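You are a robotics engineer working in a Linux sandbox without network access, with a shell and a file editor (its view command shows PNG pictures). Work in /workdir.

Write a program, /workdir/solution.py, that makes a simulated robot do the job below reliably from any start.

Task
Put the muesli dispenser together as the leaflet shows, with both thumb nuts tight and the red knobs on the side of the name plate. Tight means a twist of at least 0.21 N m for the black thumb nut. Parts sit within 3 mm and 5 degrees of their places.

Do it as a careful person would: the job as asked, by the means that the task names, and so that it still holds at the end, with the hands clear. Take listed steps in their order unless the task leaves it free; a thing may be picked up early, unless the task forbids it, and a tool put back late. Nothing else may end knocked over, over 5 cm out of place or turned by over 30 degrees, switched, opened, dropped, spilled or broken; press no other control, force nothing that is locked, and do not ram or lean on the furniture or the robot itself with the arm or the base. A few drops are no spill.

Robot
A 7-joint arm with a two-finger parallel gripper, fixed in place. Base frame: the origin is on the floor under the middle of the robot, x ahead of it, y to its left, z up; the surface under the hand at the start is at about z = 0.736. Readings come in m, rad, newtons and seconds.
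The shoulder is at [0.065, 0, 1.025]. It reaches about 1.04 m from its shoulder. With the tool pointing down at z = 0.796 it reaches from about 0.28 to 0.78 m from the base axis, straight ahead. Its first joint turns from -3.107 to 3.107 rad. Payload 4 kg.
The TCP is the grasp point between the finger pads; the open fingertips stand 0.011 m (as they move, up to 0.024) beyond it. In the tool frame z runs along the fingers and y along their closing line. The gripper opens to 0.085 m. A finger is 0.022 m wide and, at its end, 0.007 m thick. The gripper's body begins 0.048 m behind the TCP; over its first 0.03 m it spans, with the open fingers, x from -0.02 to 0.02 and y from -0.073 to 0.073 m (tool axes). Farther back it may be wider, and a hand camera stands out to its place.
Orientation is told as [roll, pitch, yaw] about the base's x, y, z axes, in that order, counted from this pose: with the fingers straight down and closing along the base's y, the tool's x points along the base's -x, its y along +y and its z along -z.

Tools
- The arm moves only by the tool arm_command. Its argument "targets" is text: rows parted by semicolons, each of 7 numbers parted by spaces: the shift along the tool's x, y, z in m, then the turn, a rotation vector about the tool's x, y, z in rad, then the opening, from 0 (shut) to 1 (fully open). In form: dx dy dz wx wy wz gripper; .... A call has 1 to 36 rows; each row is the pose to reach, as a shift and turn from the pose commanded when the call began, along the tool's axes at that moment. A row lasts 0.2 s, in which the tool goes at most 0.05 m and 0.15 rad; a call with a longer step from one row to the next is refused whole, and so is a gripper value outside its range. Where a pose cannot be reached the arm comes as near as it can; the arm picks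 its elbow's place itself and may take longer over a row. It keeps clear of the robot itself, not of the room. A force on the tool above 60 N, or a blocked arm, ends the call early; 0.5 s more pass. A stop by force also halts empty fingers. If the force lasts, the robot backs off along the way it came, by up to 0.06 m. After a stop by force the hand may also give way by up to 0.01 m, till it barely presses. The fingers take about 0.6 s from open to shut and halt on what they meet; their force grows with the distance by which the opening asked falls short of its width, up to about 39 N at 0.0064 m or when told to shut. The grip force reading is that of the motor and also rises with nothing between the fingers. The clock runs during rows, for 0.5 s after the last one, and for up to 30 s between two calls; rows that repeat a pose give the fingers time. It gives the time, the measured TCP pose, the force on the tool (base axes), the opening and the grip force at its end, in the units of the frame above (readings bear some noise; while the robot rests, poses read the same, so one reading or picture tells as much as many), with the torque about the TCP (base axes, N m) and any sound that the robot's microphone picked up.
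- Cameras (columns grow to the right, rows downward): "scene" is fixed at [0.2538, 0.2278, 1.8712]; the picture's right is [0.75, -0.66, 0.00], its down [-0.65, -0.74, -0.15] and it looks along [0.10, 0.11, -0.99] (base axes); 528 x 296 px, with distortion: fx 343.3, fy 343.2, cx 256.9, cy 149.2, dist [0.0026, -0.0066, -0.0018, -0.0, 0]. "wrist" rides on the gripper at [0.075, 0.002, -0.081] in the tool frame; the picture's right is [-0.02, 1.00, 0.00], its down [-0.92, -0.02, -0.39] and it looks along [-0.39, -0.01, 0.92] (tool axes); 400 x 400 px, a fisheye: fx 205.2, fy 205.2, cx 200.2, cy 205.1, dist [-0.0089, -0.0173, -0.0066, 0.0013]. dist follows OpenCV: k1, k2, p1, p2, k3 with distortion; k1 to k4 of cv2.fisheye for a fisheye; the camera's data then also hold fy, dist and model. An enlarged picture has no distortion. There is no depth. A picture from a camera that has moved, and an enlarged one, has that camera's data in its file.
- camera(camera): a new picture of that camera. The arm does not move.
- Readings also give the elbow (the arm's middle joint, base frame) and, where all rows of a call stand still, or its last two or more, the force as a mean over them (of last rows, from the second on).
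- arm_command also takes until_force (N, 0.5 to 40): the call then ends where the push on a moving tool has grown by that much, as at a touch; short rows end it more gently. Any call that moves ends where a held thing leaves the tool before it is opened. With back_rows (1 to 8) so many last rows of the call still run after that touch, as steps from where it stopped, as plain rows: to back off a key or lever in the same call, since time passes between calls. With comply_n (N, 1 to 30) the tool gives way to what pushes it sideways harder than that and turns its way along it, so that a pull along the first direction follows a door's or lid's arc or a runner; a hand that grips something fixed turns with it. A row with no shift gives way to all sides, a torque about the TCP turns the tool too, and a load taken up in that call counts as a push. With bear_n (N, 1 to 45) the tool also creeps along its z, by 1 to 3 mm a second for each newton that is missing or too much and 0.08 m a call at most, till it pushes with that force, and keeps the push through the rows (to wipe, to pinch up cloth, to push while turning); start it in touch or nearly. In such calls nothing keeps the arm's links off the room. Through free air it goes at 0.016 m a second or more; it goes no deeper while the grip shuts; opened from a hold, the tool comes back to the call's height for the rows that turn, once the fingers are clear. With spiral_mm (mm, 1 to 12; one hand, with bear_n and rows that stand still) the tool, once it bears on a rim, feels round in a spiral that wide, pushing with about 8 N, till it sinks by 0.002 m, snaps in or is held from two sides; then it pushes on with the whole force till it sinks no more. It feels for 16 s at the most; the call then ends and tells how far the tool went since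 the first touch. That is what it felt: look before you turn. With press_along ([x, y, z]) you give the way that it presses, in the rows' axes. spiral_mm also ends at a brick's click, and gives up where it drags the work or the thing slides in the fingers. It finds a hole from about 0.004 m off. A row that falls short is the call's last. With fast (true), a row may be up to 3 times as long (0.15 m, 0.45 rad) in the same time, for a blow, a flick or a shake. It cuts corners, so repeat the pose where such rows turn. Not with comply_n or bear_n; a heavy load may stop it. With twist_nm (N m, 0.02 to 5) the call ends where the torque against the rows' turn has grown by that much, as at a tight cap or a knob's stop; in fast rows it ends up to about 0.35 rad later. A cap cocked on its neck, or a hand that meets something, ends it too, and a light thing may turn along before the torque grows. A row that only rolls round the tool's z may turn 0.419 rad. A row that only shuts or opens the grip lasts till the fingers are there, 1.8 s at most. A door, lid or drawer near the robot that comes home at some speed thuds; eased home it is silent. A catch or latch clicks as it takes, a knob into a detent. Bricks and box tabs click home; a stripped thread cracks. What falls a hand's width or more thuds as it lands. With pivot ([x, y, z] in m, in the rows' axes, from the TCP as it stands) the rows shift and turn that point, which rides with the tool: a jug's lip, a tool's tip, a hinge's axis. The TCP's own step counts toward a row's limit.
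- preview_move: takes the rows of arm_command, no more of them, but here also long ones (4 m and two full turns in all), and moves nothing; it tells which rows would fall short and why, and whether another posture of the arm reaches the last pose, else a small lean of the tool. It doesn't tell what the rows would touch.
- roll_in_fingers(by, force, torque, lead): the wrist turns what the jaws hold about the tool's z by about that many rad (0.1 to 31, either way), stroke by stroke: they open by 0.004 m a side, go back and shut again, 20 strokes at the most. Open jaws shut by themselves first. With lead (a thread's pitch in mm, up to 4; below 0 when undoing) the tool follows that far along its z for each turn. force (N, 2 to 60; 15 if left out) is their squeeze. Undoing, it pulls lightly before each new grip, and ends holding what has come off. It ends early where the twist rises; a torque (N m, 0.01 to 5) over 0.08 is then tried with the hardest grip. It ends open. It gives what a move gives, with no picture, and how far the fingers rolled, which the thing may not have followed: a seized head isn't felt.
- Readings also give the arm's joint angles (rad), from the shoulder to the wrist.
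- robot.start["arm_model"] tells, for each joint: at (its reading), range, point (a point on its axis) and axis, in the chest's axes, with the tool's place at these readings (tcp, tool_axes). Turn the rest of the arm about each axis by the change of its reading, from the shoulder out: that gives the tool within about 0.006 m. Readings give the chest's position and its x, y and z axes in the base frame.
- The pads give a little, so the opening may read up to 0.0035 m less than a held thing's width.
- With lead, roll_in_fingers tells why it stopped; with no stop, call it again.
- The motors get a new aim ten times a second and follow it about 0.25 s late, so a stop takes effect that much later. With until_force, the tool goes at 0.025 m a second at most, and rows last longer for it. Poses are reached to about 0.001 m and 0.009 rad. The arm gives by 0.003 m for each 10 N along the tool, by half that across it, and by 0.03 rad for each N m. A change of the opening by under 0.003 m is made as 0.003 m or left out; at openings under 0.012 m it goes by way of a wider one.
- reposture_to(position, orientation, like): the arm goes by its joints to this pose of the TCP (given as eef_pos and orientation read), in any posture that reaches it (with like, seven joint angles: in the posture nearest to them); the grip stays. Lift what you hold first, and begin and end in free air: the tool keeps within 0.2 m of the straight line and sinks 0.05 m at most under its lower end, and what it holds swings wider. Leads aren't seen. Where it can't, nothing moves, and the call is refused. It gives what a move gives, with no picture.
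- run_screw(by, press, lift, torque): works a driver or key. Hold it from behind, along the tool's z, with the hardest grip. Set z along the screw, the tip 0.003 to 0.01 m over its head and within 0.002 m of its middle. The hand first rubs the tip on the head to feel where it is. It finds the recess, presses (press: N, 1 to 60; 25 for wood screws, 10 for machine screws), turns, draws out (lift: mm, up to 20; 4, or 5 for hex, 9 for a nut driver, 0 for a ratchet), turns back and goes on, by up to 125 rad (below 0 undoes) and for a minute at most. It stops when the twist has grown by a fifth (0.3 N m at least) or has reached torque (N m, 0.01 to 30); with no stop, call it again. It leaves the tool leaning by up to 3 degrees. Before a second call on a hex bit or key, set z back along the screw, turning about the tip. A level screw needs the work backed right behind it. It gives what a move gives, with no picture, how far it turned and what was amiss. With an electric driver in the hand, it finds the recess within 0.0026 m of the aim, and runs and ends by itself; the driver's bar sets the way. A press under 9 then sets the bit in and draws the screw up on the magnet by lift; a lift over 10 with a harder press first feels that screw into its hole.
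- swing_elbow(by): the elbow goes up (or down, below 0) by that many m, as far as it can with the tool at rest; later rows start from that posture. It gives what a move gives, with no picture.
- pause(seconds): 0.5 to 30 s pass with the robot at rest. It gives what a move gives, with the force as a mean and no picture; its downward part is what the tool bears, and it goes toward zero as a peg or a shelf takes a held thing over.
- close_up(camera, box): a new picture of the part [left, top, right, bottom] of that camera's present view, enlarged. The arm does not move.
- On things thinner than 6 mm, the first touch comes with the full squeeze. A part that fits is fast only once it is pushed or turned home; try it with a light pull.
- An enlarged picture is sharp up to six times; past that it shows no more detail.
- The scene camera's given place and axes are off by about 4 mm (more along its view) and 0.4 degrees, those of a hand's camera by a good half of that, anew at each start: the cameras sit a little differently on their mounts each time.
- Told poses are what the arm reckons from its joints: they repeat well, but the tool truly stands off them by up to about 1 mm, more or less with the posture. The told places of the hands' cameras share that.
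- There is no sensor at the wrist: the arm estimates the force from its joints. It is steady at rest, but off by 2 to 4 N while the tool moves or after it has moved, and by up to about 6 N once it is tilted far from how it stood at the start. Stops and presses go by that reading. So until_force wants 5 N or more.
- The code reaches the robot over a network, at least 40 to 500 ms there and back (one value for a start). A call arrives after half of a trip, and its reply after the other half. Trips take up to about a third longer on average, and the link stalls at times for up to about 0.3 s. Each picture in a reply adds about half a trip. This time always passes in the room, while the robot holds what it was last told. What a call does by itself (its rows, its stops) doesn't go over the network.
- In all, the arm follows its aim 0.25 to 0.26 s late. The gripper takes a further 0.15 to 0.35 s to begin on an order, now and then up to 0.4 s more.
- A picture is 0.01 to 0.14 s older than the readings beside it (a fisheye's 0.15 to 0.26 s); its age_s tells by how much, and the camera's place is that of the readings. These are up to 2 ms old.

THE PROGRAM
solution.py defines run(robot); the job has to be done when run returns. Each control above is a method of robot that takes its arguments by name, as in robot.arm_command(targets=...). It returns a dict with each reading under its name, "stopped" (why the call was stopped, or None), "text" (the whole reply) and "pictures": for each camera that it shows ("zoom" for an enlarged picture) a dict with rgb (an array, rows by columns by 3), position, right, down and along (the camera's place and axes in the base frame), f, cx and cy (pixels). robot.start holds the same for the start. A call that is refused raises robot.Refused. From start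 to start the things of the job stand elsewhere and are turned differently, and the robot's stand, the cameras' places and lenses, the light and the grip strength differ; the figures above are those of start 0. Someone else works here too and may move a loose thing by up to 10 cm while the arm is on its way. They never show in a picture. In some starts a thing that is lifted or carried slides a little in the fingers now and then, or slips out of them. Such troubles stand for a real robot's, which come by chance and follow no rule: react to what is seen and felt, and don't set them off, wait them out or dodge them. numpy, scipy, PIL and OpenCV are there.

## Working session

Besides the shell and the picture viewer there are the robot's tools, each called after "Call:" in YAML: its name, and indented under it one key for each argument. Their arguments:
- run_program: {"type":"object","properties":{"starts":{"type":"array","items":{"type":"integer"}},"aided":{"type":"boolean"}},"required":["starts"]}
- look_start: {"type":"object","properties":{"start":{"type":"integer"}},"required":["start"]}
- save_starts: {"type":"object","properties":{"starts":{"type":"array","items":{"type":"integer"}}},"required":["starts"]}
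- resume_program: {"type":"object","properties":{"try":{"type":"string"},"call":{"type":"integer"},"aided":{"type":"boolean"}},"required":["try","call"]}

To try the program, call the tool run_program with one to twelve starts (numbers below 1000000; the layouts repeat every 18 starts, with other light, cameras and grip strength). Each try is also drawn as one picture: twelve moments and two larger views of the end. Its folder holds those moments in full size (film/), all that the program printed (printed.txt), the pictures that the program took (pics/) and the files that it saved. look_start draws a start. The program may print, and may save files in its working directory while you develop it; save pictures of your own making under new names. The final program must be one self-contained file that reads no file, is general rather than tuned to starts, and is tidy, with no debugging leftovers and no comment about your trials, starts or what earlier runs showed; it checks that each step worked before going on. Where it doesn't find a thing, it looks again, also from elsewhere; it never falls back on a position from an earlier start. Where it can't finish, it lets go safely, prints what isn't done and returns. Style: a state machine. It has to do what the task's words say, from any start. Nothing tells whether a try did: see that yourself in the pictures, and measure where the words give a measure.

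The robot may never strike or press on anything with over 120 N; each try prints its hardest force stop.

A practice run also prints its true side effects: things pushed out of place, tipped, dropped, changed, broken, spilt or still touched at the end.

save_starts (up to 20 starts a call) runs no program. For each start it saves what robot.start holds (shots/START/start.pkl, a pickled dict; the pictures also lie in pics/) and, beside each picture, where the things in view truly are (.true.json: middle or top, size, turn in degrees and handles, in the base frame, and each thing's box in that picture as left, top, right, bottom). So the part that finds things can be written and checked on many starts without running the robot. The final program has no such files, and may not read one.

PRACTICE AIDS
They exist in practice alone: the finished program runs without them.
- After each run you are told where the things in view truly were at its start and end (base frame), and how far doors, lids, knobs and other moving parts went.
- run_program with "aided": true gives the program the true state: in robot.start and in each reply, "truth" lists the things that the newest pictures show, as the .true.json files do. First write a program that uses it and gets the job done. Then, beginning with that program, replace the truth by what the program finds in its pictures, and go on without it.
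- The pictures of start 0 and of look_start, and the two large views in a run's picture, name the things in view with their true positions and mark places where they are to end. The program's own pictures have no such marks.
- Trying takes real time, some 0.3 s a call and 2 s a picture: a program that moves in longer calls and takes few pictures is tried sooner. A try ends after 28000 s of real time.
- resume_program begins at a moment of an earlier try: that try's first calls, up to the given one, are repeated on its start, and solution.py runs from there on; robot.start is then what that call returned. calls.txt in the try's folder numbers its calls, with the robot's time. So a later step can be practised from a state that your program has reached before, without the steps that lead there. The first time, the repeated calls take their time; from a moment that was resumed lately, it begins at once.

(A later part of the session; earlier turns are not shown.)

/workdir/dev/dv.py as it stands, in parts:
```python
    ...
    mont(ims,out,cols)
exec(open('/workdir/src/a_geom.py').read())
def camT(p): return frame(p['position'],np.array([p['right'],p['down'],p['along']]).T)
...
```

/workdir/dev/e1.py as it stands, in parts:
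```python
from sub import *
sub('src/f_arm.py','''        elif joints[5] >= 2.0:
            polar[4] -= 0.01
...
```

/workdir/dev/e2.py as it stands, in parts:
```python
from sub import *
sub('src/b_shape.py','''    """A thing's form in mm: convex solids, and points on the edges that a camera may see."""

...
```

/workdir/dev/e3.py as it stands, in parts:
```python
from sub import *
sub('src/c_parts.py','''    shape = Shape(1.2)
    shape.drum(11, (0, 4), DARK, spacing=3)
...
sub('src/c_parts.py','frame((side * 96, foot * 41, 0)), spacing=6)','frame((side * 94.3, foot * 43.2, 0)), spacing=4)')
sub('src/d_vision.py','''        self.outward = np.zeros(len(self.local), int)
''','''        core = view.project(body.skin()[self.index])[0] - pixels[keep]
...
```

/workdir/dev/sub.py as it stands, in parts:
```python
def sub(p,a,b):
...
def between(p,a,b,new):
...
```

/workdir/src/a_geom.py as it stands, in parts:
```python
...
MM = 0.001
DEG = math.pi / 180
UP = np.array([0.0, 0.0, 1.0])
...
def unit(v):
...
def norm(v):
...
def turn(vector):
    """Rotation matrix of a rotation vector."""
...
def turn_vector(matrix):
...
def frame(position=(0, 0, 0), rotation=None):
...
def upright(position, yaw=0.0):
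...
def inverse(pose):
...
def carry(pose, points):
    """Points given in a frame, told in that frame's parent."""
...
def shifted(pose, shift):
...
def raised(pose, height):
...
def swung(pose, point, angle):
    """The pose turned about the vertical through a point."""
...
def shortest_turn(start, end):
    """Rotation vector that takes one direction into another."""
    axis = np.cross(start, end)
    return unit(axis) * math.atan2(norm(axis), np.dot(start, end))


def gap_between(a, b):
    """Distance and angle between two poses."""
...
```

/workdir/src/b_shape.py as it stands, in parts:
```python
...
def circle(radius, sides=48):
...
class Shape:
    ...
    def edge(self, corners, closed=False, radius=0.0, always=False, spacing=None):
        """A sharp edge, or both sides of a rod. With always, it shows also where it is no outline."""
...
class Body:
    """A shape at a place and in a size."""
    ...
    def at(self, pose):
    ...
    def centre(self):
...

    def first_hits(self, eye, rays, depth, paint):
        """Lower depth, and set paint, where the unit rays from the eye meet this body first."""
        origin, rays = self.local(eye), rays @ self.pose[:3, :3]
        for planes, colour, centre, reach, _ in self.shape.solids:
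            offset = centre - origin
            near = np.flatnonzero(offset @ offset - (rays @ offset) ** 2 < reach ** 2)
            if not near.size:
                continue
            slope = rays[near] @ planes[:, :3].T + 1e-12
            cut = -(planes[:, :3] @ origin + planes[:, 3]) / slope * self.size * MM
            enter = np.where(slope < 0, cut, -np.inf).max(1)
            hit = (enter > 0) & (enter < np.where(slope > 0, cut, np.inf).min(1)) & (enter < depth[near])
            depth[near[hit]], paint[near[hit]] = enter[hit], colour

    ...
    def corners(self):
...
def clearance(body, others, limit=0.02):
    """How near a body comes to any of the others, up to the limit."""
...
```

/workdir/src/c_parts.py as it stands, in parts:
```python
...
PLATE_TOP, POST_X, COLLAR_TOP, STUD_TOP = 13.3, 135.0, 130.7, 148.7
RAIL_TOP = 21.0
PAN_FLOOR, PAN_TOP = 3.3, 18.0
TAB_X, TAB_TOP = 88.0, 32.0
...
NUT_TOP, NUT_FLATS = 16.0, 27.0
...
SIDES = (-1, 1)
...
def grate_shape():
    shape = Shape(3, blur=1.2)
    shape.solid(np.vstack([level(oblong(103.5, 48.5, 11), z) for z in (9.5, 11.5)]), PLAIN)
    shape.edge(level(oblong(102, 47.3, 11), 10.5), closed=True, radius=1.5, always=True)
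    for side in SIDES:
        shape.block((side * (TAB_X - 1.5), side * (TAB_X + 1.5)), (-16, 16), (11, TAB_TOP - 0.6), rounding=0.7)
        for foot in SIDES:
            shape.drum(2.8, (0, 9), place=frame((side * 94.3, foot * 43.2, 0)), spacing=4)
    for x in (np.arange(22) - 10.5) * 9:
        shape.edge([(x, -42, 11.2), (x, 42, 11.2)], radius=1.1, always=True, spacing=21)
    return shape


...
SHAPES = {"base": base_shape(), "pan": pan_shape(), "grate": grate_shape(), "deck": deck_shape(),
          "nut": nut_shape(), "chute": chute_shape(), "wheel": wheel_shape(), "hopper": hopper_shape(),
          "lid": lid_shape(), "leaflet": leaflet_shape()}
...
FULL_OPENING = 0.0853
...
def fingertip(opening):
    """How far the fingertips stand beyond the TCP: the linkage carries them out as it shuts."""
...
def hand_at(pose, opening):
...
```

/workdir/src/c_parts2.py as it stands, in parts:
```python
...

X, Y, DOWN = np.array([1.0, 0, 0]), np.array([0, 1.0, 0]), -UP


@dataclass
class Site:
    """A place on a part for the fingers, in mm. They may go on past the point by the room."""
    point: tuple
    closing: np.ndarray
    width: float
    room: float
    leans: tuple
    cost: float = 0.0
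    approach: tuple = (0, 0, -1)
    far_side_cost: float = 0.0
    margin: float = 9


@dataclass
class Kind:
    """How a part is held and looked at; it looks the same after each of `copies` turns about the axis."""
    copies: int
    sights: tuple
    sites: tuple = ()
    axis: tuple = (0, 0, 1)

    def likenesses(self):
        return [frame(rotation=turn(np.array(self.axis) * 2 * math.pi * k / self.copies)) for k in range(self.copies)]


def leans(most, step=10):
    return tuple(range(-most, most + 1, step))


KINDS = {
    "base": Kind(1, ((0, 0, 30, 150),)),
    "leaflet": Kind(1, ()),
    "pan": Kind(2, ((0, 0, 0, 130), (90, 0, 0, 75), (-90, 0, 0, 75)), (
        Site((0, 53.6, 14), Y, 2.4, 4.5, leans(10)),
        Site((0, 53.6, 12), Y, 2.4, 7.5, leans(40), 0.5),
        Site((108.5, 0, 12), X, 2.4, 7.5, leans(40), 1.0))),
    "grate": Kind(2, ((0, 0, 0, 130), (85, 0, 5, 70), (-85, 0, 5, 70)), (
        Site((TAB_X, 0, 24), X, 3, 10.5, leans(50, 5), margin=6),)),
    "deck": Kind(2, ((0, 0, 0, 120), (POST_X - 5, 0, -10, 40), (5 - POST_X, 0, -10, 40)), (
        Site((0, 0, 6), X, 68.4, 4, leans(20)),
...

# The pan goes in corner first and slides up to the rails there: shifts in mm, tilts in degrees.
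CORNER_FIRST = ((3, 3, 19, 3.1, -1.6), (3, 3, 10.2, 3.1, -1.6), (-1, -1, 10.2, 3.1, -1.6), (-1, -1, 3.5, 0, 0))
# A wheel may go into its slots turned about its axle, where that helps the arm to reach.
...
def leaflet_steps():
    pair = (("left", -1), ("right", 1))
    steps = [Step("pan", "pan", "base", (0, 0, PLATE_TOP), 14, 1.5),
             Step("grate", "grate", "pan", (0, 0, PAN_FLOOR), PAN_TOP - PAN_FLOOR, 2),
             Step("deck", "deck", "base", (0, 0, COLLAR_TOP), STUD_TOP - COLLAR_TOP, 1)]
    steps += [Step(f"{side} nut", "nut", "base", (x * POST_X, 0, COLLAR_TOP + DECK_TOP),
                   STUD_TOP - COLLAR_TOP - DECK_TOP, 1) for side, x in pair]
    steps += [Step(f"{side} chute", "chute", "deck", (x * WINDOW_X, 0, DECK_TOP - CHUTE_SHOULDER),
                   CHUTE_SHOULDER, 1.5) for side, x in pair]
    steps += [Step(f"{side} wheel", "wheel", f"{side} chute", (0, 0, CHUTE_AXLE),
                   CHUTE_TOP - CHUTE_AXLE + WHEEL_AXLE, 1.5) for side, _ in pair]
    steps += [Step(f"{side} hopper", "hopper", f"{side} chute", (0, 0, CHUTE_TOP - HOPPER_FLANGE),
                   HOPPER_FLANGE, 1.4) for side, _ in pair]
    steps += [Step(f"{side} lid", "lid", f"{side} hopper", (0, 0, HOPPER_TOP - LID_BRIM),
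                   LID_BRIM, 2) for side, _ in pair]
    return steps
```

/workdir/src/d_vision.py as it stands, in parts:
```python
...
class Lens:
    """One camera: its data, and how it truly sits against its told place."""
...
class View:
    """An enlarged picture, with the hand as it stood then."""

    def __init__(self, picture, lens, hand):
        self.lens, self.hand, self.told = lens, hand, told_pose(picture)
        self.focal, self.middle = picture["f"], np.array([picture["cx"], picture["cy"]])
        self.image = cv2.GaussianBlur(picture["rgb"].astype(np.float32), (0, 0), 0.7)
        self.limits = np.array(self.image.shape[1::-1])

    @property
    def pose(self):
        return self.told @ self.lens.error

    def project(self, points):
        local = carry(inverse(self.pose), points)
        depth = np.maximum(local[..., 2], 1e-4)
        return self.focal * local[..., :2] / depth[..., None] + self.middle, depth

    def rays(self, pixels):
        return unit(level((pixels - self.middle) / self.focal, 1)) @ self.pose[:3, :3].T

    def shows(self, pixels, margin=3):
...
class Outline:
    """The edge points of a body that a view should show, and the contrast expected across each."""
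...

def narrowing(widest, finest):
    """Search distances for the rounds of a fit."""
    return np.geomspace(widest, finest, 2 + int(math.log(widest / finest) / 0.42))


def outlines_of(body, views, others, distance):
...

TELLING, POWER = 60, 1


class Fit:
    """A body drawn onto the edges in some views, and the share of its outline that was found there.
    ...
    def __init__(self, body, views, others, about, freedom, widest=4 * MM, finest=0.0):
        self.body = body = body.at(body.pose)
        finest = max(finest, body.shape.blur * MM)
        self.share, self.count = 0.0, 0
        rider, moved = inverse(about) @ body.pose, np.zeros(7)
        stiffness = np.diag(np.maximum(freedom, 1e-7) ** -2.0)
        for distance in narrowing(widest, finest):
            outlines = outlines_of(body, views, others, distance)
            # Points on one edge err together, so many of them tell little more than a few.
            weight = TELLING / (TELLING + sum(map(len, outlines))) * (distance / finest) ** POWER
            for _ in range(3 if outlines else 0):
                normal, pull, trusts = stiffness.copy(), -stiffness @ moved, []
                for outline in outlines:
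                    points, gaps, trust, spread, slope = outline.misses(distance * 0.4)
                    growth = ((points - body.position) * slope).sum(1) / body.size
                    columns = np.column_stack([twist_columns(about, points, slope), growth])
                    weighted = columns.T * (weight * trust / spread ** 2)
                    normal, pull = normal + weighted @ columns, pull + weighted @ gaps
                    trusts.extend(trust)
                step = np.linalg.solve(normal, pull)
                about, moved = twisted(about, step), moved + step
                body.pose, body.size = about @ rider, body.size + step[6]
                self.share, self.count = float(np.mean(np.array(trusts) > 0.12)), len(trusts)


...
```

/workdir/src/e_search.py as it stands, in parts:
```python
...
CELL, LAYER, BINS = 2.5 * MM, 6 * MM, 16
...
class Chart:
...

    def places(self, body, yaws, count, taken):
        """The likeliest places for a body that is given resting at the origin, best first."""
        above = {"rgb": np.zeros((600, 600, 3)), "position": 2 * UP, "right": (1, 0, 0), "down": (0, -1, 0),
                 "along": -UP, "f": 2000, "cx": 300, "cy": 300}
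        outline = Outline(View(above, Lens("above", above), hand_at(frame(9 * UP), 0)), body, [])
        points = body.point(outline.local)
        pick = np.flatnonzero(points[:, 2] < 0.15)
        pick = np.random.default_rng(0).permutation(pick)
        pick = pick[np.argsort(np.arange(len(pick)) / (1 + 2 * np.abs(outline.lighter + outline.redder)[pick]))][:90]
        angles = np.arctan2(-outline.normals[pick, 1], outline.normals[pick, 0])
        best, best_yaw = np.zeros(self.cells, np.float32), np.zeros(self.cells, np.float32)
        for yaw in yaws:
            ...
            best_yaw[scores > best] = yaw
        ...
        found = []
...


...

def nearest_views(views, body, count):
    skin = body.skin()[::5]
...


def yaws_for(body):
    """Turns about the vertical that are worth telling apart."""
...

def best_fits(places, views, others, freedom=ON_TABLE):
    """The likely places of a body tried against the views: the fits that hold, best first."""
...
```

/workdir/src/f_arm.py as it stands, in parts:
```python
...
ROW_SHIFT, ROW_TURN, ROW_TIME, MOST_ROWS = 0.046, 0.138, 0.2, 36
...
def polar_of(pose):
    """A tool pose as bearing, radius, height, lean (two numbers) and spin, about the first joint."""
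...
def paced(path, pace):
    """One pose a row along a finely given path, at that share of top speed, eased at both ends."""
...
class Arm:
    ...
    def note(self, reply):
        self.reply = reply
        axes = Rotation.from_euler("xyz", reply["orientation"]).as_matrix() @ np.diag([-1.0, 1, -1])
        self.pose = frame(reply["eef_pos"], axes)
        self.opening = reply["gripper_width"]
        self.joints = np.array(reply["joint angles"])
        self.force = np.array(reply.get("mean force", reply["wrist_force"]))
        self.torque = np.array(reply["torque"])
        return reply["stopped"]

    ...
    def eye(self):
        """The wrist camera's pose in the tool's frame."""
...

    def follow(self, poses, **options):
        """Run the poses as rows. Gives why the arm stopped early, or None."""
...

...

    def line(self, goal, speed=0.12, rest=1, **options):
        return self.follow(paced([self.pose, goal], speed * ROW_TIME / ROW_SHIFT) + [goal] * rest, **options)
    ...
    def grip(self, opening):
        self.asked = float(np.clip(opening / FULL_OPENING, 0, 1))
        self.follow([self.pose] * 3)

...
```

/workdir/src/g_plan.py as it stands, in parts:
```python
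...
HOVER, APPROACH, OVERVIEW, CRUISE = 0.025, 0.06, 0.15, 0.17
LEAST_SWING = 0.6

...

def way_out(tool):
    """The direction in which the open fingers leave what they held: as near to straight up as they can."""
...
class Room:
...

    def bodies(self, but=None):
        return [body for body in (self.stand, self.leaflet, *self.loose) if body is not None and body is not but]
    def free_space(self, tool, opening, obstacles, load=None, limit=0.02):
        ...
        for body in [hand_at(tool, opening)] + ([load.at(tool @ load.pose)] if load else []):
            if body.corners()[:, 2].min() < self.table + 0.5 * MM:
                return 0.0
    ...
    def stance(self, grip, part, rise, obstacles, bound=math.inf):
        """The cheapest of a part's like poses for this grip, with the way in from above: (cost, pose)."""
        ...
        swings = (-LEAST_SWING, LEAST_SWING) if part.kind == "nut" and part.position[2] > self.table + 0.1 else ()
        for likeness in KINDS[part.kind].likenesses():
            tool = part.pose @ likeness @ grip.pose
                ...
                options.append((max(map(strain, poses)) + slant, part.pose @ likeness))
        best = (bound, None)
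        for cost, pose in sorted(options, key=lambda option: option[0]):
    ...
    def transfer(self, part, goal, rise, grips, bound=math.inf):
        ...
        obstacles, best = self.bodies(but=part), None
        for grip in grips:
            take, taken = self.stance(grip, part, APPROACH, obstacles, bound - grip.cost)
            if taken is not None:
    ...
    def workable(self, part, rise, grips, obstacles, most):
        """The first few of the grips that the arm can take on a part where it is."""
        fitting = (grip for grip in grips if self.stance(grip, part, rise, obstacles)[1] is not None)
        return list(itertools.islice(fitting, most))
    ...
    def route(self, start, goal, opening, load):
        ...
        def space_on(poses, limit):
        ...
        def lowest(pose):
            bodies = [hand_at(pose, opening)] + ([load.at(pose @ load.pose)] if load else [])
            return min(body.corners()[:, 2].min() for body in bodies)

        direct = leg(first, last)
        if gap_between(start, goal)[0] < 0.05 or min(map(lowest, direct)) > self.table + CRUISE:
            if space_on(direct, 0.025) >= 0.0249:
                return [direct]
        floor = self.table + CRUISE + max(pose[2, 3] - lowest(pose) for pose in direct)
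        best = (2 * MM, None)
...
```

```bash
cd /workdir/dev && cat > e4.py <<'EOF'
from sub import *
# ---- shapes
sub('src/c_parts.py','PAN_FLOOR, PAN_TOP = 3.3, 18.0','PAN_SEAT, PAN_FLOOR, PAN_TOP = 14.0, 3.8, 18.0')
sub('src/c_parts.py','''    for x in (np.arange(22) - 10.5) * 9:
        shape.edge([(x, -42, 11.2), (x, 42, 11.2)], radius=1.1, always=True, spacing=21)
''','''        # The bars stand off centre, so each half is drawn for one of the two ways round.
        for x in np.arange(-93, 97, 9):
            shape.edge([(side * x, 0, 11), (side * x, side * 42, 11)], radius=1.0, always=True, spacing=42)
''')
sub('src/d_vision.py','TELLING, POWER = 60, 1\n\n\n','')
sub('src/d_vision.py','TELLING / (TELLING + sum(map(len, outlines))) * (distance / finest) ** POWER','40 / (40 + sum(map(len, outlines))) * distance / finest')
sub('src/d_vision.py','\n\n\n\ndef narrowing','\n\n\ndef narrowing')
sub('src/b_shape.py','''    def first_hits(self, eye, rays, depth, paint):''','''    @property
    def bottom(self):
        return self.corners()[:, 2].min()

    def first_hits(self, eye, rays, depth, paint):''')
# ---- kinds
between('src/c_parts2.py','@dataclass\nclass Kind','# The pan goes in','''@dataclass
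class Kind:
    """How a part is held and looked at, and the turns (degrees) after which it also lies still.

    It looks the same after each of `copies` turns about the axis; one that spins fits at any such turn.
    """
    copies: int
    sights: tuple
    sites: tuple = ()
    rests: tuple = ()
    most_tilt: float = 180
    spins: bool = False
    axis: tuple = (0, 0, 1)

    def likenesses(self):
        turns = np.outer(np.arange(self.copies) * 2 * math.pi / self.copies, self.axis)
        return np.array([frame(rotation=turn(vector)) for vector in turns])


def leans(most, step=10):
    return tuple(range(-most, most + 1, step))


def all_round(point, closing, width, room, angles, cost):
    """Sites for taking a part from the side or from below."""
    return tuple(Site(point, closing, width, room, (0,), cost, turn(closing * angle * DEG) @ -UP) for angle in angles)


KINDS = {
    "base": Kind(1, ((0, 0, 30, 150),)),
    "leaflet": Kind(1, ()),
    "pan": Kind(2, ((0, 0, 0, 130), (90, 0, 0, 75), (-90, 0, 0, 75)), (
        Site((0, 53.6, 12), Y, 2.6, 6.2, leans(40)),
        Site((108.5, 0, 12), X, 2.6, 6.2, leans(40), 1.0)), most_tilt=65),
    "grate": Kind(2, ((0, 0, 0, 130), (85, 0, 5, 70), (-85, 0, 5, 70)), (
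        Site((TAB_X, 0, 24), X, 3, 10, leans(50, 5), margin=6),), most_tilt=65),
    "deck": Kind(2, ((0, 0, 0, 120), (POST_X - 5, 0, -10, 40), (5 - POST_X, 0, -10, 40)), (
        Site((0, 0, 6), X, 68.4, 4.3, leans(20)),
        Site((0, 0, 6), Y, 75.6, 4.3, leans(30), 0.6)), most_tilt=65),
    "nut": Kind(12, ((0, 0, 0, 80), (0, 0, 4, 30)), (
        Site((0, 0, 10.5), X, NUT_FLATS, 8, leans(45, 5)),
        Site((0, 0, 10.5), X, NUT_FLATS, 3.3, leans(45, 15), 0.2, UP),
        *all_round((0, 0, 10.5), X, NUT_FLATS, 7, (-90, 90), 0.2)), ((90, 0, 0), (180, 0, 0)), spins=True),
    "chute": Kind(2, ((0, 0, 20, 110), (0, 0, 50, 60)), (
        Site((0, 0, 78), X, 58, 12, leans(60)),
        Site((0, 0, 78), Y, 58, 12, leans(60), 0.4),
        *all_round((0, 0, 55), X, 58, 3, range(75, 300, 15), 0.2),
        *all_round((0, 0, 48), Y, 58, 3, range(75, 300, 15), 0.4)), ((90, 0, 0), (0, 90, 0), (180, 0, 0))),
    "wheel": Kind(2, ((0, 0, 0, 110), (0, -10, 0, 60)), (
        Site((0, -55.5, 3), X, 8, 12, leans(50), far_side_cost=0.4),
        *all_round((0, 0, 0), Y, 44, -5.5, range(-90, 90, 15), 1.0)),
        ((0, 60, 0), (0, -60, 0)), most_tilt=95, spins=True, axis=(0, 1, 0)),
    "hopper": Kind(24, ((0, 0, 0, 130), (0, 0, 105, 75)), (
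        Site((0, 48.5, 123), Y, 3, 13, leans(30)),
        Site((0, 48.5, 128), Y, 3, 10, leans(50, 5), 0.3)), ((90, 0, 0), (180, 0, 0)), spins=True),
    "lid": Kind(24, ((0, 0, -40, 130), (0, 0, 5, 62)), (
        Site((0, 0, 27), Y, 23.8, 9.5, leans(50, 5)),), ((149, 0, 0), (180, 0, 0)), spins=True),
}


def misfit(kind, pose, target):
    """Distance and angle between two poses of a part, leaving out turns that make no difference."""
    kind = KINDS[kind]
    if kind.spins:
        return gap_between(pose, target)[0], norm(shortest_turn(pose[:3, :3] @ kind.axis, target[:3, :3] @ kind.axis))
    return min((gap_between(like, target) for like in pose @ kind.likenesses()), key=lambda gap: gap[1])


@dataclass
class Step:
    """A part goes to the seat (mm) on a support. It enters that far above, with that much play.

    Where the fingers have no room at the seat, they let go that much short of it.
    """
    name: str
    kind: str
    support: str
    seat: tuple
    entry: float
    play: float
    short: float = 0.0


''')
sub('src/c_parts2.py','X, Y, DOWN = np.array([1.0, 0, 0]), np.array([0, 1.0, 0]), -UP','X, Y = np.array([1.0, 0, 0]), np.array([0, 1.0, 0])')
sub('src/c_parts2.py','(0, 0, PLATE_TOP), 14, 1.5)','(0, 0, PAN_SEAT), 14, 2, 3.5)')
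sub('src/c_parts2.py','(-1, -1, 3.5, 0, 0))','(-1, -1, 4.5, 0, 0))')
sub('src/a_geom.py','''    axis = np.cross(start, end)
    return unit(axis) * math.atan2(norm(axis), np.dot(start, end))''','''    axis = np.cross(start, end) + (1e-11, 0, 0)
    return unit(axis) * math.atan2(norm(axis), np.dot(start, end))''')
# ---- arm
between('src/f_arm.py','    def follow(self, poses','    def line(self','''    def follow(self, poses, touching=False, **options):
        """Run the poses as rows. Gives why the arm stopped early, or None.

        Rows count from the pose last ordered, from which a tool that touches something may stand off.
        """
        while poses:
            rows, ordered = [np.zeros(6)], self.pose @ self.give
            for step in inverse(ordered) @ np.array(poses[:MOST_ROWS]):
                row = np.concatenate([step[:3, 3], turn_vector(step[:3, :3])])
                if norm(row[:3] - rows[-1][:3]) > 1.06 * ROW_SHIFT or norm(row[3:] - rows[-1][3:]) > 1.06 * ROW_TURN:
                    break
                rows.append(row)
            if len(rows) == 1:
                poses = paced([ordered, poses[0]], 0.5) + poses[1:]
                continue
            stopped = self.send(rows[1:], poses[len(rows) - 2] if touching else None, **options)
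            if stopped:
                return stopped
            poses = poses[len(rows) - 1:]
        return None

    def send(self, rows, ordered, **options):
        targets = "; ".join(" ".join(f"{value:.5f}" for value in (*row, self.asked)) for row in rows)
        stopped = self.note(self.robot.arm_command(targets=targets, **options))
        if ordered is not None and not stopped and gap_between(self.pose, ordered)[0] < 0.01:
            self.give = inverse(self.pose) @ ordered
        return stopped

''')
sub('src/f_arm.py','''        self.reply = reply
''','')
sub('src/f_arm.py','''        self.pose = frame(reply["eef_pos"], axes)
''','''        self.pose, self.give = frame(reply["eef_pos"], axes), np.eye(4)
''')
sub('src/f_arm.py','''        self.force = np.array(reply.get("mean force", reply["wrist_force"]))
''','')
sub('src/f_arm.py','self.follow([self.pose] * 3)','self.send([np.zeros(6)] * 3, self.pose @ self.give)')
# ---- planner
between('src/g_plan.py','LEAST_SWING','def way_out','''LEAST_SWING, MOST_LEAN, HALF_PAD = 0.6, 68 * DEG, 0.011


class Grip:
    """The tool's pose in a part's frame, with the width held and the opening before and after."""

    def __init__(self, site, lean, side, size):
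        scale, lean = size * MM, lean * DEG
        point, approach = np.array(site.point) * scale, np.array(site.approach, float)
        along, closing = turn(site.closing * lean) @ approach, side * site.closing
        self.width = site.width * scale
        self.gape = min(self.width + 2 * site.margin * MM, FULL_OPENING)
        # The square end of the pad is set over the point so that its leading corner just uses the room.
        pad = point - approach * (HALF_PAD * (math.cos(lean) + abs(math.sin(lean))) - site.room * scale)
        pad -= 0.6 * HALF_PAD * (along - approach * math.cos(lean))
        axes = np.column_stack([np.cross(closing, along), closing, along])
        self.pose = frame(pad - along * (fingertip(self.width) - HALF_PAD), axes)
        self.pinch = frame(carry(inverse(self.pose), point))
        self.cost = site.cost + (site.far_side_cost if side < 0 else 0)


def grips_for(kind, size):
    """The grips in which only the pads meet the part; those on a thin wall are free by their sites."""
    part = Body(kind, SHAPES[kind], frame(), size)
    grips = [Grip(site, lean, side, size) for site in KINDS[kind].sites for lean in site.leans for side in SIDES]
    return [grip for grip in grips
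            if grip.width < 4 * MM or clearance(hand_at(grip.pose, grip.width + 4 * MM), [part]) > 0.5 * MM]


def awkwardness(tools):
    """A cost for a tool that leans, that closes on a slant or that has its camera underneath."""
    camera, slant, lean = tools[..., 2, 0], np.abs(tools[..., 2, 1]), np.arccos(np.clip(-tools[..., 2, 2], -1, 1))
    return np.where(lean < MOST_LEAN, 0.5 * lean + slant + 0.4 * np.maximum(-camera, 0), np.inf)


def ranked(grips, kind, *poses):
    """The grips that come from above in all these poses of a part, each with its least cost, cheapest first."""
    likes = KINDS[kind].likenesses()
    costs = [grip.cost + sum(awkwardness(pose @ likes @ grip.pose).min() for pose in poses) for grip in grips]
    return [(costs[k], grips[k]) for k in np.argsort(costs) if costs[k] < math.inf]


''')
between('src/g_plan.py','        for likeness in KINDS[part.kind].likenesses():','        best = (bound, None)','''        for pose in part.pose @ KINDS[part.kind].likenesses():
            tool = pose @ grip.pose
            if awkwardness(tool) < bound:
                poses = [tool, raised(tool, rise)] + [swung(tool, part.position, swing) for swing in swings]
                options.append((max(map(strain, poses)) + awkwardness(tool) + 0.03 * abs(polar_of(tool)[5]), pose))
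''')
sub('src/g_plan.py','''        for grip in grips:
            take, taken''','''        for least, grip in ranked(grips, part.kind, part.pose, goal):
            if least >= bound:
                break
            take, taken''')
sub('src/g_plan.py','fitting = (grip for grip in grips if self.stance(grip, part, rise, obstacles)[1] is not None)','''fitting = (grip for _, grip in ranked(grips, part.kind, part.pose)
                   if self.stance(grip, part, rise, obstacles)[1] is not None)''')
sub('src/g_plan.py','if body.corners()[:, 2].min() < self.table + 0.5 * MM:','if body.bottom < self.table + 0.5 * MM:')
sub('src/g_plan.py','return min(body.corners()[:, 2].min() for body in bodies)','return min(body.bottom for body in bodies)')
sub('src/g_plan.py','''        if gap_between(start, goal)[0] < 0.05 or min(map(lowest, direct)) > self.table + CRUISE:
            if space_on(direct, 0.025) >= 0.0249:
                return [direct]
''','''        at_ends, near = space_on([start, goal], 0.025), gap_between(start, goal)[0] < 0.05
        if near or min(map(lowest, direct)) > self.table + CRUISE:
            if space_on(direct, 0.025) > (0.8 * max(at_ends, 0) if near else 0.024):
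                return [direct]
''')
sub('src/g_plan.py','''    def bodies(self, but=None):''','''    def rests(self, part):
        """Whether a part lies on the table in one of its steady ways."""
        ups = np.array([(rest.pose @ KINDS[part.kind].likenesses())[:, 2, :3] for rest in rest_poses(part)])
        return abs(part.bottom - self.table) < 3 * MM and (ups @ part.pose[2, :3]).max() > math.cos(1 * DEG)

    def bodies(self, but=None):''')
# ---- search
between('src/e_search.py','    def places(self','def nearest_views','''    def places(self, body, count, taken=(), yaws=None, heights=(0.0,)):
        """For each height the likeliest places, with their scores, of a body that is given resting at the origin."""
        above = {"rgb": np.zeros((600, 600, 3)), "position": 2 * UP, "right": (1, 0, 0), "down": (0, -1, 0),
                 "along": -UP, "f": 2000, "cx": 300, "cy": 300}
        outline = Outline(View(above, Lens("above", above), hand_at(frame(9 * UP), 0)), body, [])
        points = body.point(outline.local)
        pick = np.flatnonzero(points[:, 2] < 0.15)
        pick = np.random.default_rng(0).permutation(pick)
        pick = pick[np.argsort(np.arange(len(pick)) / (1 + 2 * np.abs(outline.lighter + outline.redder)[pick]))][:90]
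        angles = np.arctan2(-outline.normals[pick, 1], outline.normals[pick, 0])
        found = []
        for height in heights:
            best, best_yaw = np.zeros(self.cells, np.float32), np.zeros(self.cells, np.float32)
            for yaw in yaws_for(body) if yaws is None else yaws:
                bins = np.rint((angles + yaw) * BINS / (2 * math.pi)).astype(int)
                scores = self.scores(carry(upright(UP * height, yaw), points[pick]), bins,
                                     outline.lighter[pick], outline.redder[pick])
                best_yaw[scores > best] = yaw
                best = np.maximum(best, scores)
            for other in taken:
                cells = (other.corners()[:, :2] - (self.axes[0][0], self.axes[1][0])) / CELL
                cv2.fillConvexPoly(best, cv2.convexHull(cells.astype(np.int32)), 0)
            for _ in range(count):
                row, column = np.unravel_index(best.argmax(), best.shape)
                pose = upright((self.axes[0][column], self.axes[1][row], self.table + height), best_yaw[row, column])
                found.append((float(best[row, column]), body.at(pose @ body.pose)))
                cv2.circle(best, (int(column), int(row)), 4, 0, -1)
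        return found


ON_TABLE = (5 * MM, 5 * MM, 0.3 * MM, 0, 0, 0.1, 0)
LOOSE = (5 * MM, 5 * MM, 6 * MM, 0.12, 0.12, 0.12, 0)
SEEN = 0.55


def resting(body, turn_by=(0, 0, 0)):
    """The body after that turn (degrees), lying over the origin."""
    body = body.at(frame(rotation=turn(np.array(turn_by) * DEG)))
    return body.at(shifted(body.pose, (*-body.centre[:2], -body.bottom)))


def rest_poses(body):
    return [resting(body, turn_by) for turn_by in ((0, 0, 0), *KINDS[body.kind].rests)]


def tilted_poses(body):
    """The body in all the tilts in which it may lean on something."""
    kind, step = KINDS[body.kind], np.clip(1.2 / body.reach, 9, 22.5)
    span = 360 / kind.copies if kind.axis[2] else 360
    return [resting(body, (tilt * math.cos(side), tilt * math.sin(side), 0))
            for tilt in np.arange(step, kind.most_tilt, step)
            for side in np.linspace(0, span * DEG, math.ceil(span * math.sin(tilt * DEG) / step), endpoint=False)]


''')
between('src/e_search.py','def best_fits',None,'''def best_fits(places, views, others, freedom=ON_TABLE, most=5):
    """The likeliest free places of a body tried against the views: the fits that hold, with their merits, best first."""
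    places = (place for place in sorted(places, key=lambda place: -place[0])
              if place[0] > 0.25 and clearance(place[1], others) > -6 * MM)
    fits = []
    for score, body in itertools.islice(places, most):
        chosen = nearest_views(views, body, 4 if body.reach < 0.16 else 6)
        fit = Fit(body, chosen, others, frame(body.centre), freedom, 5 * MM if freedom == ON_TABLE else 8 * MM, 2 * MM)
        if fit.share > SEEN:
            fits.append((score + fit.share, fit))
    return sorted(fits, key=lambda pair: -pair[0])
''')
EOF
python3 e4.py; grep -n 'def clearance' -A12 ../src/b_shape.py | head -3; python3 pl.py 0 1 2 5 7 10 11 16
```

```text
178:def clearance(body, others, limit=0.02):
179-    """How near a body comes to any of the others, up to the limit."""
180-    least, skin = limit, body.skin()
0 L PA NO(36,0) gr 2.7/50 de 0.1/0 nu 0.5/0 NU NO(0,38) ch 0.0/0 ch 0.1/0 wh 0.3/0 WH NO(10,9) ho 0.0/0 ho 0.5/30 li 0.1/0 li 0.1/0 t14
1 L PA NO(34,0) gr 1.3/45 de 1.0/0 nu 0.5/0 nu 0.9/20 ch 0.1/0 CH NO(10,8) wh 0.2/10 wh 0.6/10 ho 0.0/0 ho 0.5/30 li 0.1/0 li 0.5/20 t12
2 L PA NO(36,0) gr 2.3/45 de 0.2/0 nu 0.5/0 nu 0.7/15 ch 0.0/0 ch 0.1/0 wh 0.3/0 WH NO(6,2) ho 0.0/0 ho 0.0/0 li 0.1/0 li 0.1/0 t13
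5 L PA NO(33,0) gr 1.8/40 de 0.3/0 nu 0.5/0 nu 0.5/0 ch 0.0/0 ch 0.0/0 wh 0.4/0 wh 0.7/0 ho 0.0/0 ho 0.2/10 li 0.1/0 li 0.1/0 t15
7 L PA NO(30,0) gr 1.8/40 de 0.3/0 nu 0.5/0 NU NO(0,38) ch 0.1/0 ch 0.2/0 wh 0.8/0 WH NO(9,1) ho 0.0/0 ho 0.4/20 li 0.2/0 li 0.1/0 t12
10   PA NO(34,0) GR NO(33,4) de 0.1/0 nu 0.5/0 nu 0.5/0 ch 0.0/0 ch 0.1/0 wh 0.4/0 WH NO(11,3) ho 0.4/20 ho 0.4/20 li 0.1/0 li 0.2/0 t15
11 L PA NO(26,0) gr 2.0/45 de 0.1/0 nu 0.5/0 nu 0.6/5 ch 0.0/0 ch 0.0/0 WH NO(7,1) WH NO(4,3) ho 0.0/0 ho 1.1/45 li 0.1/0 li 0.3/0 t20
16 L PA NO(27,0) gr 1.7/40 de 0.2/0 nu 0.5/0 nu 0.6/0 ch 0.0/0 ch 0.0/0 WH NO(6,1) WH NO(0,1) ho 0.0/0 ho 0.2/10 li 0.2/0 li 0.2/0 t13
```

```bash
cd /workdir; ls; wc -l src/*.py dev/*.py; cat mk.sh lg.sh
```

```text
__pycache__
dev
lg.sh
mk.sh
mont.py
pics
runs
shots
solution.py
src
start0
tmp
    96 src/a_geom.py
   188 src/b_shape.py
   194 src/c_parts.py
   127 src/c_parts2.py
   258 src/d_vision.py
   159 src/e_search.py
   194 src/f_arm.py
   183 src/g_plan.py
   539 src/h_job.py
    31 dev/det.py
    23 dev/dv.py
    30 dev/e1.py
    35 dev/e2.py
    22 dev/e3.py
   287 dev/e4.py
     1 dev/few.py
    18 dev/fing.py
    90 dev/hook.py
    32 dev/ih.py
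    30 dev/lib.py
   114 dev/mdl.py
    17 dev/pan.py
    36 dev/pl.py
     9 dev/plot.py
     4 dev/sub.py
    13 dev/t1.py
    10 dev/t10.py
     5 dev/t11.py
    16 dev/t12.py
    19 dev/t2.py
    14 dev/t3.py
     4 dev/t4.py
    15 dev/t5.py
     8 dev/t6.py
    23 dev/t7.py
     7 dev/t8.py
    39 dev/t9.py
    42 dev/x0.py
    86 dev/x1.py
    17 dev/x2.py
  3035 total
#!/bin/bash
cd /workdir; export LC_ALL=C
cat src/*.py > solution.py
if [ "$1" != final ]; then cat dev/hook.py "$@" >> solution.py; fi
python3 -m py_compile solution.py && wc -l solution.py
#!/bin/bash
# usage: lg.sh run nth before after : the nth TROUBLE
f=/workdir/runs/$1/log.txt; n=$(grep -n TROUBLE $f | sed -n ${2}p | cut -d: -f1)
sed -n $((n-${3:-12})),$((n+${4:-0}))p $f | sed -e 's/  */ /g' -e 's/\[ /[/g' -e 's/ \]/]/g' -e 's/out of reach, approached as far as the arm can/OOR/' | cut -c1-230
```

```bash
cd /workdir; cat src/a_*.py src/b_*.py
```

```text
import copy
import itertools
import math
from dataclasses import dataclass

import cv2
import numpy as np
from scipy.spatial import ConvexHull
from scipy.spatial.transform import Rotation

MM = 0.001
DEG = math.pi / 180
UP = np.array([0.0, 0.0, 1.0])


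# ------------------------------------------------------------------ geometry

def unit(v):
    v = np.asarray(v, float)
    return v / np.maximum(np.linalg.norm(v, axis=-1, keepdims=True), 1e-12)


def norm(v):
    return float(np.linalg.norm(v))


def wrap(angle, period=2 * math.pi):
    return (angle + period / 2) % period - period / 2


def turn(vector):
    """Rotation matrix of a rotation vector."""
    return cv2.Rodrigues(np.asarray(vector, float))[0]


def turn_vector(matrix):
    return Rotation.from_matrix(matrix).as_rotvec()


def frame(position=(0, 0, 0), rotation=None):
    pose = np.eye(4)
    pose[:3, 3] = position
    if rotation is not None:
        pose[:3, :3] = rotation
    return pose


def upright(position, yaw=0.0):
    return frame(position, turn(UP * yaw))


def inverse(pose):
    return np.linalg.inv(pose)


def carry(pose, points):
    """Points given in a frame, told in that frame's parent."""
    return np.asarray(points, float) @ pose[:3, :3].T + pose[:3, 3]


def shifted(pose, shift):
    return frame(pose[:3, 3] + shift, pose[:3, :3])


def raised(pose, height):
    return shifted(pose, UP * height)


def swung(pose, point, angle):
    """The pose turned about the vertical through a point."""
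    return upright(point, angle) @ shifted(pose, -point)


def yaw_of(pose):
    return math.atan2(pose[1, 0] - pose[0, 1], pose[0, 0] + pose[1, 1])


def lean_of(pose):
    return math.acos(np.clip(pose[2, 2], -1, 1))


def shortest_turn(start, end):
    """Rotation vector that takes one direction into another."""
    axis = np.cross(start, end) + (1e-11, 0, 0)
    return unit(axis) * math.atan2(norm(axis), np.dot(start, end))


def gap_between(a, b):
    """Distance and angle between two poses."""
    return norm(a[:3, 3] - b[:3, 3]), norm(turn_vector(a[:3, :3].T @ b[:3, :3]))


def blend(a, b, share):
    spin = turn_vector(a[:3, :3].T @ b[:3, :3])
    return frame(a[:3, 3] + share * (b[:3, 3] - a[:3, 3]), a[:3, :3] @ turn(spin * share))


# -------------------------------------------------------------------- shapes

PLAIN, DARK, WHITE, RED, HAND = range(5)


def circle(radius, sides=48):
    angles = np.arange(sides) * 2 * math.pi / sides
    return radius * np.stack([np.cos(angles), np.sin(angles)], 1)


def oblong(half_x, half_y, corner=0.0):
    """Outline of a rectangle, anticlockwise, its corners rounded or not."""
    points = []
    for k, (sx, sy) in enumerate(((1, 1), (-1, 1), (-1, -1), (1, -1))):
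        for angle in (k + np.linspace(0, 1, 4 if corner else 1)) * math.pi / 2:
            points.append((sx * (half_x - corner) + corner * math.cos(angle),
                           sy * (half_y - corner) + corner * math.sin(angle)))
    return np.array(points)


def level(outline, z):
    return np.column_stack([outline, np.full(len(outline), float(z))])


def along_line(corners, spacing, closed=False):
    """Evenly spaced points on a polyline, and its direction at each."""
    corners = np.asarray(corners, float)
    if closed:
        corners = np.vstack([corners, corners[:1]])
    steps = np.diff(corners, axis=0)
    ends = np.cumsum(np.linalg.norm(steps, axis=1))
    count = max(1, int(ends[-1] / spacing + 0.537))
    at = (np.arange(count) + 0.5) * ends[-1] / count
    piece = np.searchsorted(ends, at)
    directions = unit(steps[piece])
    return corners[piece + 1] - directions * (ends[piece] - at)[:, None], directions


class Shape:
    """A thing's form in mm: convex solids, and points on the edges that a camera may see, to within the blur."""

    def __init__(self, spacing, blur=0.75, glossy=False):
        self.spacing, self.blur, self.glossy = spacing, blur, glossy
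        self.solids = []
        self.points = np.zeros((0, 3))
        self.directions = np.zeros((0, 3))
        self.radii = np.zeros(0)
        self.always = np.zeros(0, bool)
        self.corners, self.centre, self.reach = np.zeros((0, 3)), np.zeros(3), 0.0

    def edge(self, corners, closed=False, radius=0.0, always=False, spacing=None):
        """A sharp edge, or both sides of a rod. With always, it shows also where it is no outline."""
        points, directions = along_line(corners, spacing or self.spacing, closed)
        for side in (radius, -radius) if radius else (0.0,):
            self.points = np.vstack([self.points, points])
            self.directions = np.vstack([self.directions, directions])
            self.radii = np.append(self.radii, np.full(len(points), side))
            self.always = np.append(self.always, np.full(len(points), always))

    def solid(self, corners, paint):
        planes = np.unique(ConvexHull(corners).equations.round(4), axis=0)
        centre = (corners.min(0) + corners.max(0)) / 2
        self.solids.append((planes, paint, centre, np.linalg.norm(corners - centre, axis=1).max(), corners))
        self.corners = np.vstack([solid[4] for solid in self.solids])
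        self.centre = (self.corners.min(0) + self.corners.max(0)) / 2
        self.reach = np.linalg.norm(self.corners - self.centre, axis=1).max()

    def prism(self, foot, top, paint=PLAIN, place=np.eye(4), ribs=True, spacing=None):
        foot, top = carry(place, foot), carry(place, top)
        self.solid(np.vstack([foot, top]), paint)
        self.edge(foot, closed=True, spacing=spacing)
        self.edge(top, closed=True, spacing=spacing)
        for rib in zip(foot, top) if ribs else ():
            self.edge(rib, spacing=spacing)

    def block(self, x, y, z, paint=PLAIN, place=np.eye(4), rounding=0.0):
        low, high = np.sort([x, y, z]).T + np.array([[rounding], [-rounding]])
        outline = oblong(*(high - low)[:2] / 2) + (high + low)[:2] / 2
        foot, top = level(outline, low[2]), level(outline, high[2])
        if not rounding:
            self.prism(foot, top, paint, place)
            return
        ball = rounding * unit(np.mgrid[-1:2, -1:2, -1:2].reshape(3, -1).T)
        self.solid(carry(place, (np.vstack([foot, top])[:, None] + ball).reshape(-1, 3)), paint)
        for k in range(4):
            for rod in ((foot[k - 1], foot[k]), (top[k - 1], top[k]), (foot[k], top[k])):
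                self.edge(carry(place, rod), radius=rounding)

    def drum(self, radius, z, paint=PLAIN, place=np.eye(4), top_radius=None, spacing=None):
        sides = 72 if radius > 30 else 36
        foot, top = level(circle(radius, sides), z[0]), level(circle(top_radius or radius, sides), z[1])
        self.prism(foot, top, paint, place, ribs=False, spacing=spacing)
        if top_radius is None:
            self.edge(carry(place, [(0, 0, z[0]), (0, 0, z[1])]), radius=radius, spacing=spacing)


class Body:
    """A shape at a place and in a size."""

    def __init__(self, kind, shape, pose, size=1.0):
        self.kind, self.shape, self.pose, self.size = kind, shape, pose, size

    def at(self, pose):
        return Body(self.kind, self.shape, pose, self.size)

    def point(self, local):
        return carry(self.pose, np.asarray(local, float) * self.size * MM)

    def local(self, points):
        return carry(inverse(self.pose), points) / (self.size * MM)

    def seat(self, local, yaw=0.0):
        """The pose at a point of the body, turned about the body's z."""
        return self.pose @ upright(np.asarray(local, float) * self.size * MM, yaw)

    @property
    def position(self):
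        return self.pose[:3, 3]

    @property
    def centre(self):
        return self.point(self.shape.centre)

    @property
    def reach(self):
        return self.shape.reach * self.size * MM

    @property
    def bottom(self):
        return self.corners()[:, 2].min()

    def first_hits(self, eye, rays, depth, paint):
        """Lower depth, and set paint, where the unit rays from the eye meet this body first."""
        origin, rays = self.local(eye), rays @ self.pose[:3, :3]
        for planes, colour, centre, reach, _ in self.shape.solids:
            offset = centre - origin
            near = np.flatnonzero(offset @ offset - (rays @ offset) ** 2 < reach ** 2)
            if not near.size:
                continue
            slope = rays[near] @ planes[:, :3].T + 1e-12
            cut = -(planes[:, :3] @ origin + planes[:, 3]) / slope * self.size * MM
            enter = np.where(slope < 0, cut, -np.inf).max(1)
            hit = (enter > 0) & (enter < np.where(slope > 0, cut, np.inf).min(1)) & (enter < depth[near])
            depth[near[hit]], paint[near[hit]] = enter[hit], colour

    def distance_to(self, points, limit):
        """A lower bound on the distance from the points, no more than the limit."""
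        scale = self.size * MM
        points, least = self.local(points), limit / scale
        points = points[np.linalg.norm(points - self.shape.centre, axis=1) < self.shape.reach + least]
        for planes, _, _, _, corners in self.shape.solids if len(points) else ():
            outside = np.maximum(np.maximum(corners.min(0) - points, points - corners.max(0)), 0)
            rough = np.linalg.norm(outside, axis=1)
            near = rough <= max(least, 0)
            if near.any():
                depth = (points[near] @ planes[:, :3].T + planes[:, 3]).max(1)
                least = min(least, np.where(depth > 0, np.maximum(depth, rough[near]), depth).min())
        return least * scale

    def skin(self):
        return self.point(self.shape.points)

    def corners(self):
        return self.point(self.shape.corners)

    def joined(self, other):
        """One body made of this one and another that sits on it."""
        shape, added = copy.deepcopy(self.shape), other.shape
        for _, paint, _, _, corners in added.solids:
            shape.solid(self.local(other.point(corners)), paint)
        shape.points = np.vstack([shape.points, self.local(other.skin())])
        shape.directions = np.vstack([shape.directions, added.directions @ other.pose[:3, :3].T @ self.pose[:3, :3]])
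        shape.radii, shape.always = np.append(shape.radii, added.radii), np.append(shape.always, added.always)
        return Body(self.kind, shape, self.pose, self.size)


def clearance(body, others, limit=0.02):
    """How near a body comes to any of the others, up to the limit."""
    least, skin = limit, body.skin()
    for other in others:
        if norm(other.centre - body.centre) < other.reach + body.reach + least:
            least = other.distance_to(skin, least)
            if least < 0:
                break
            least = body.distance_to(other.skin()[::2], least)
    return least
```

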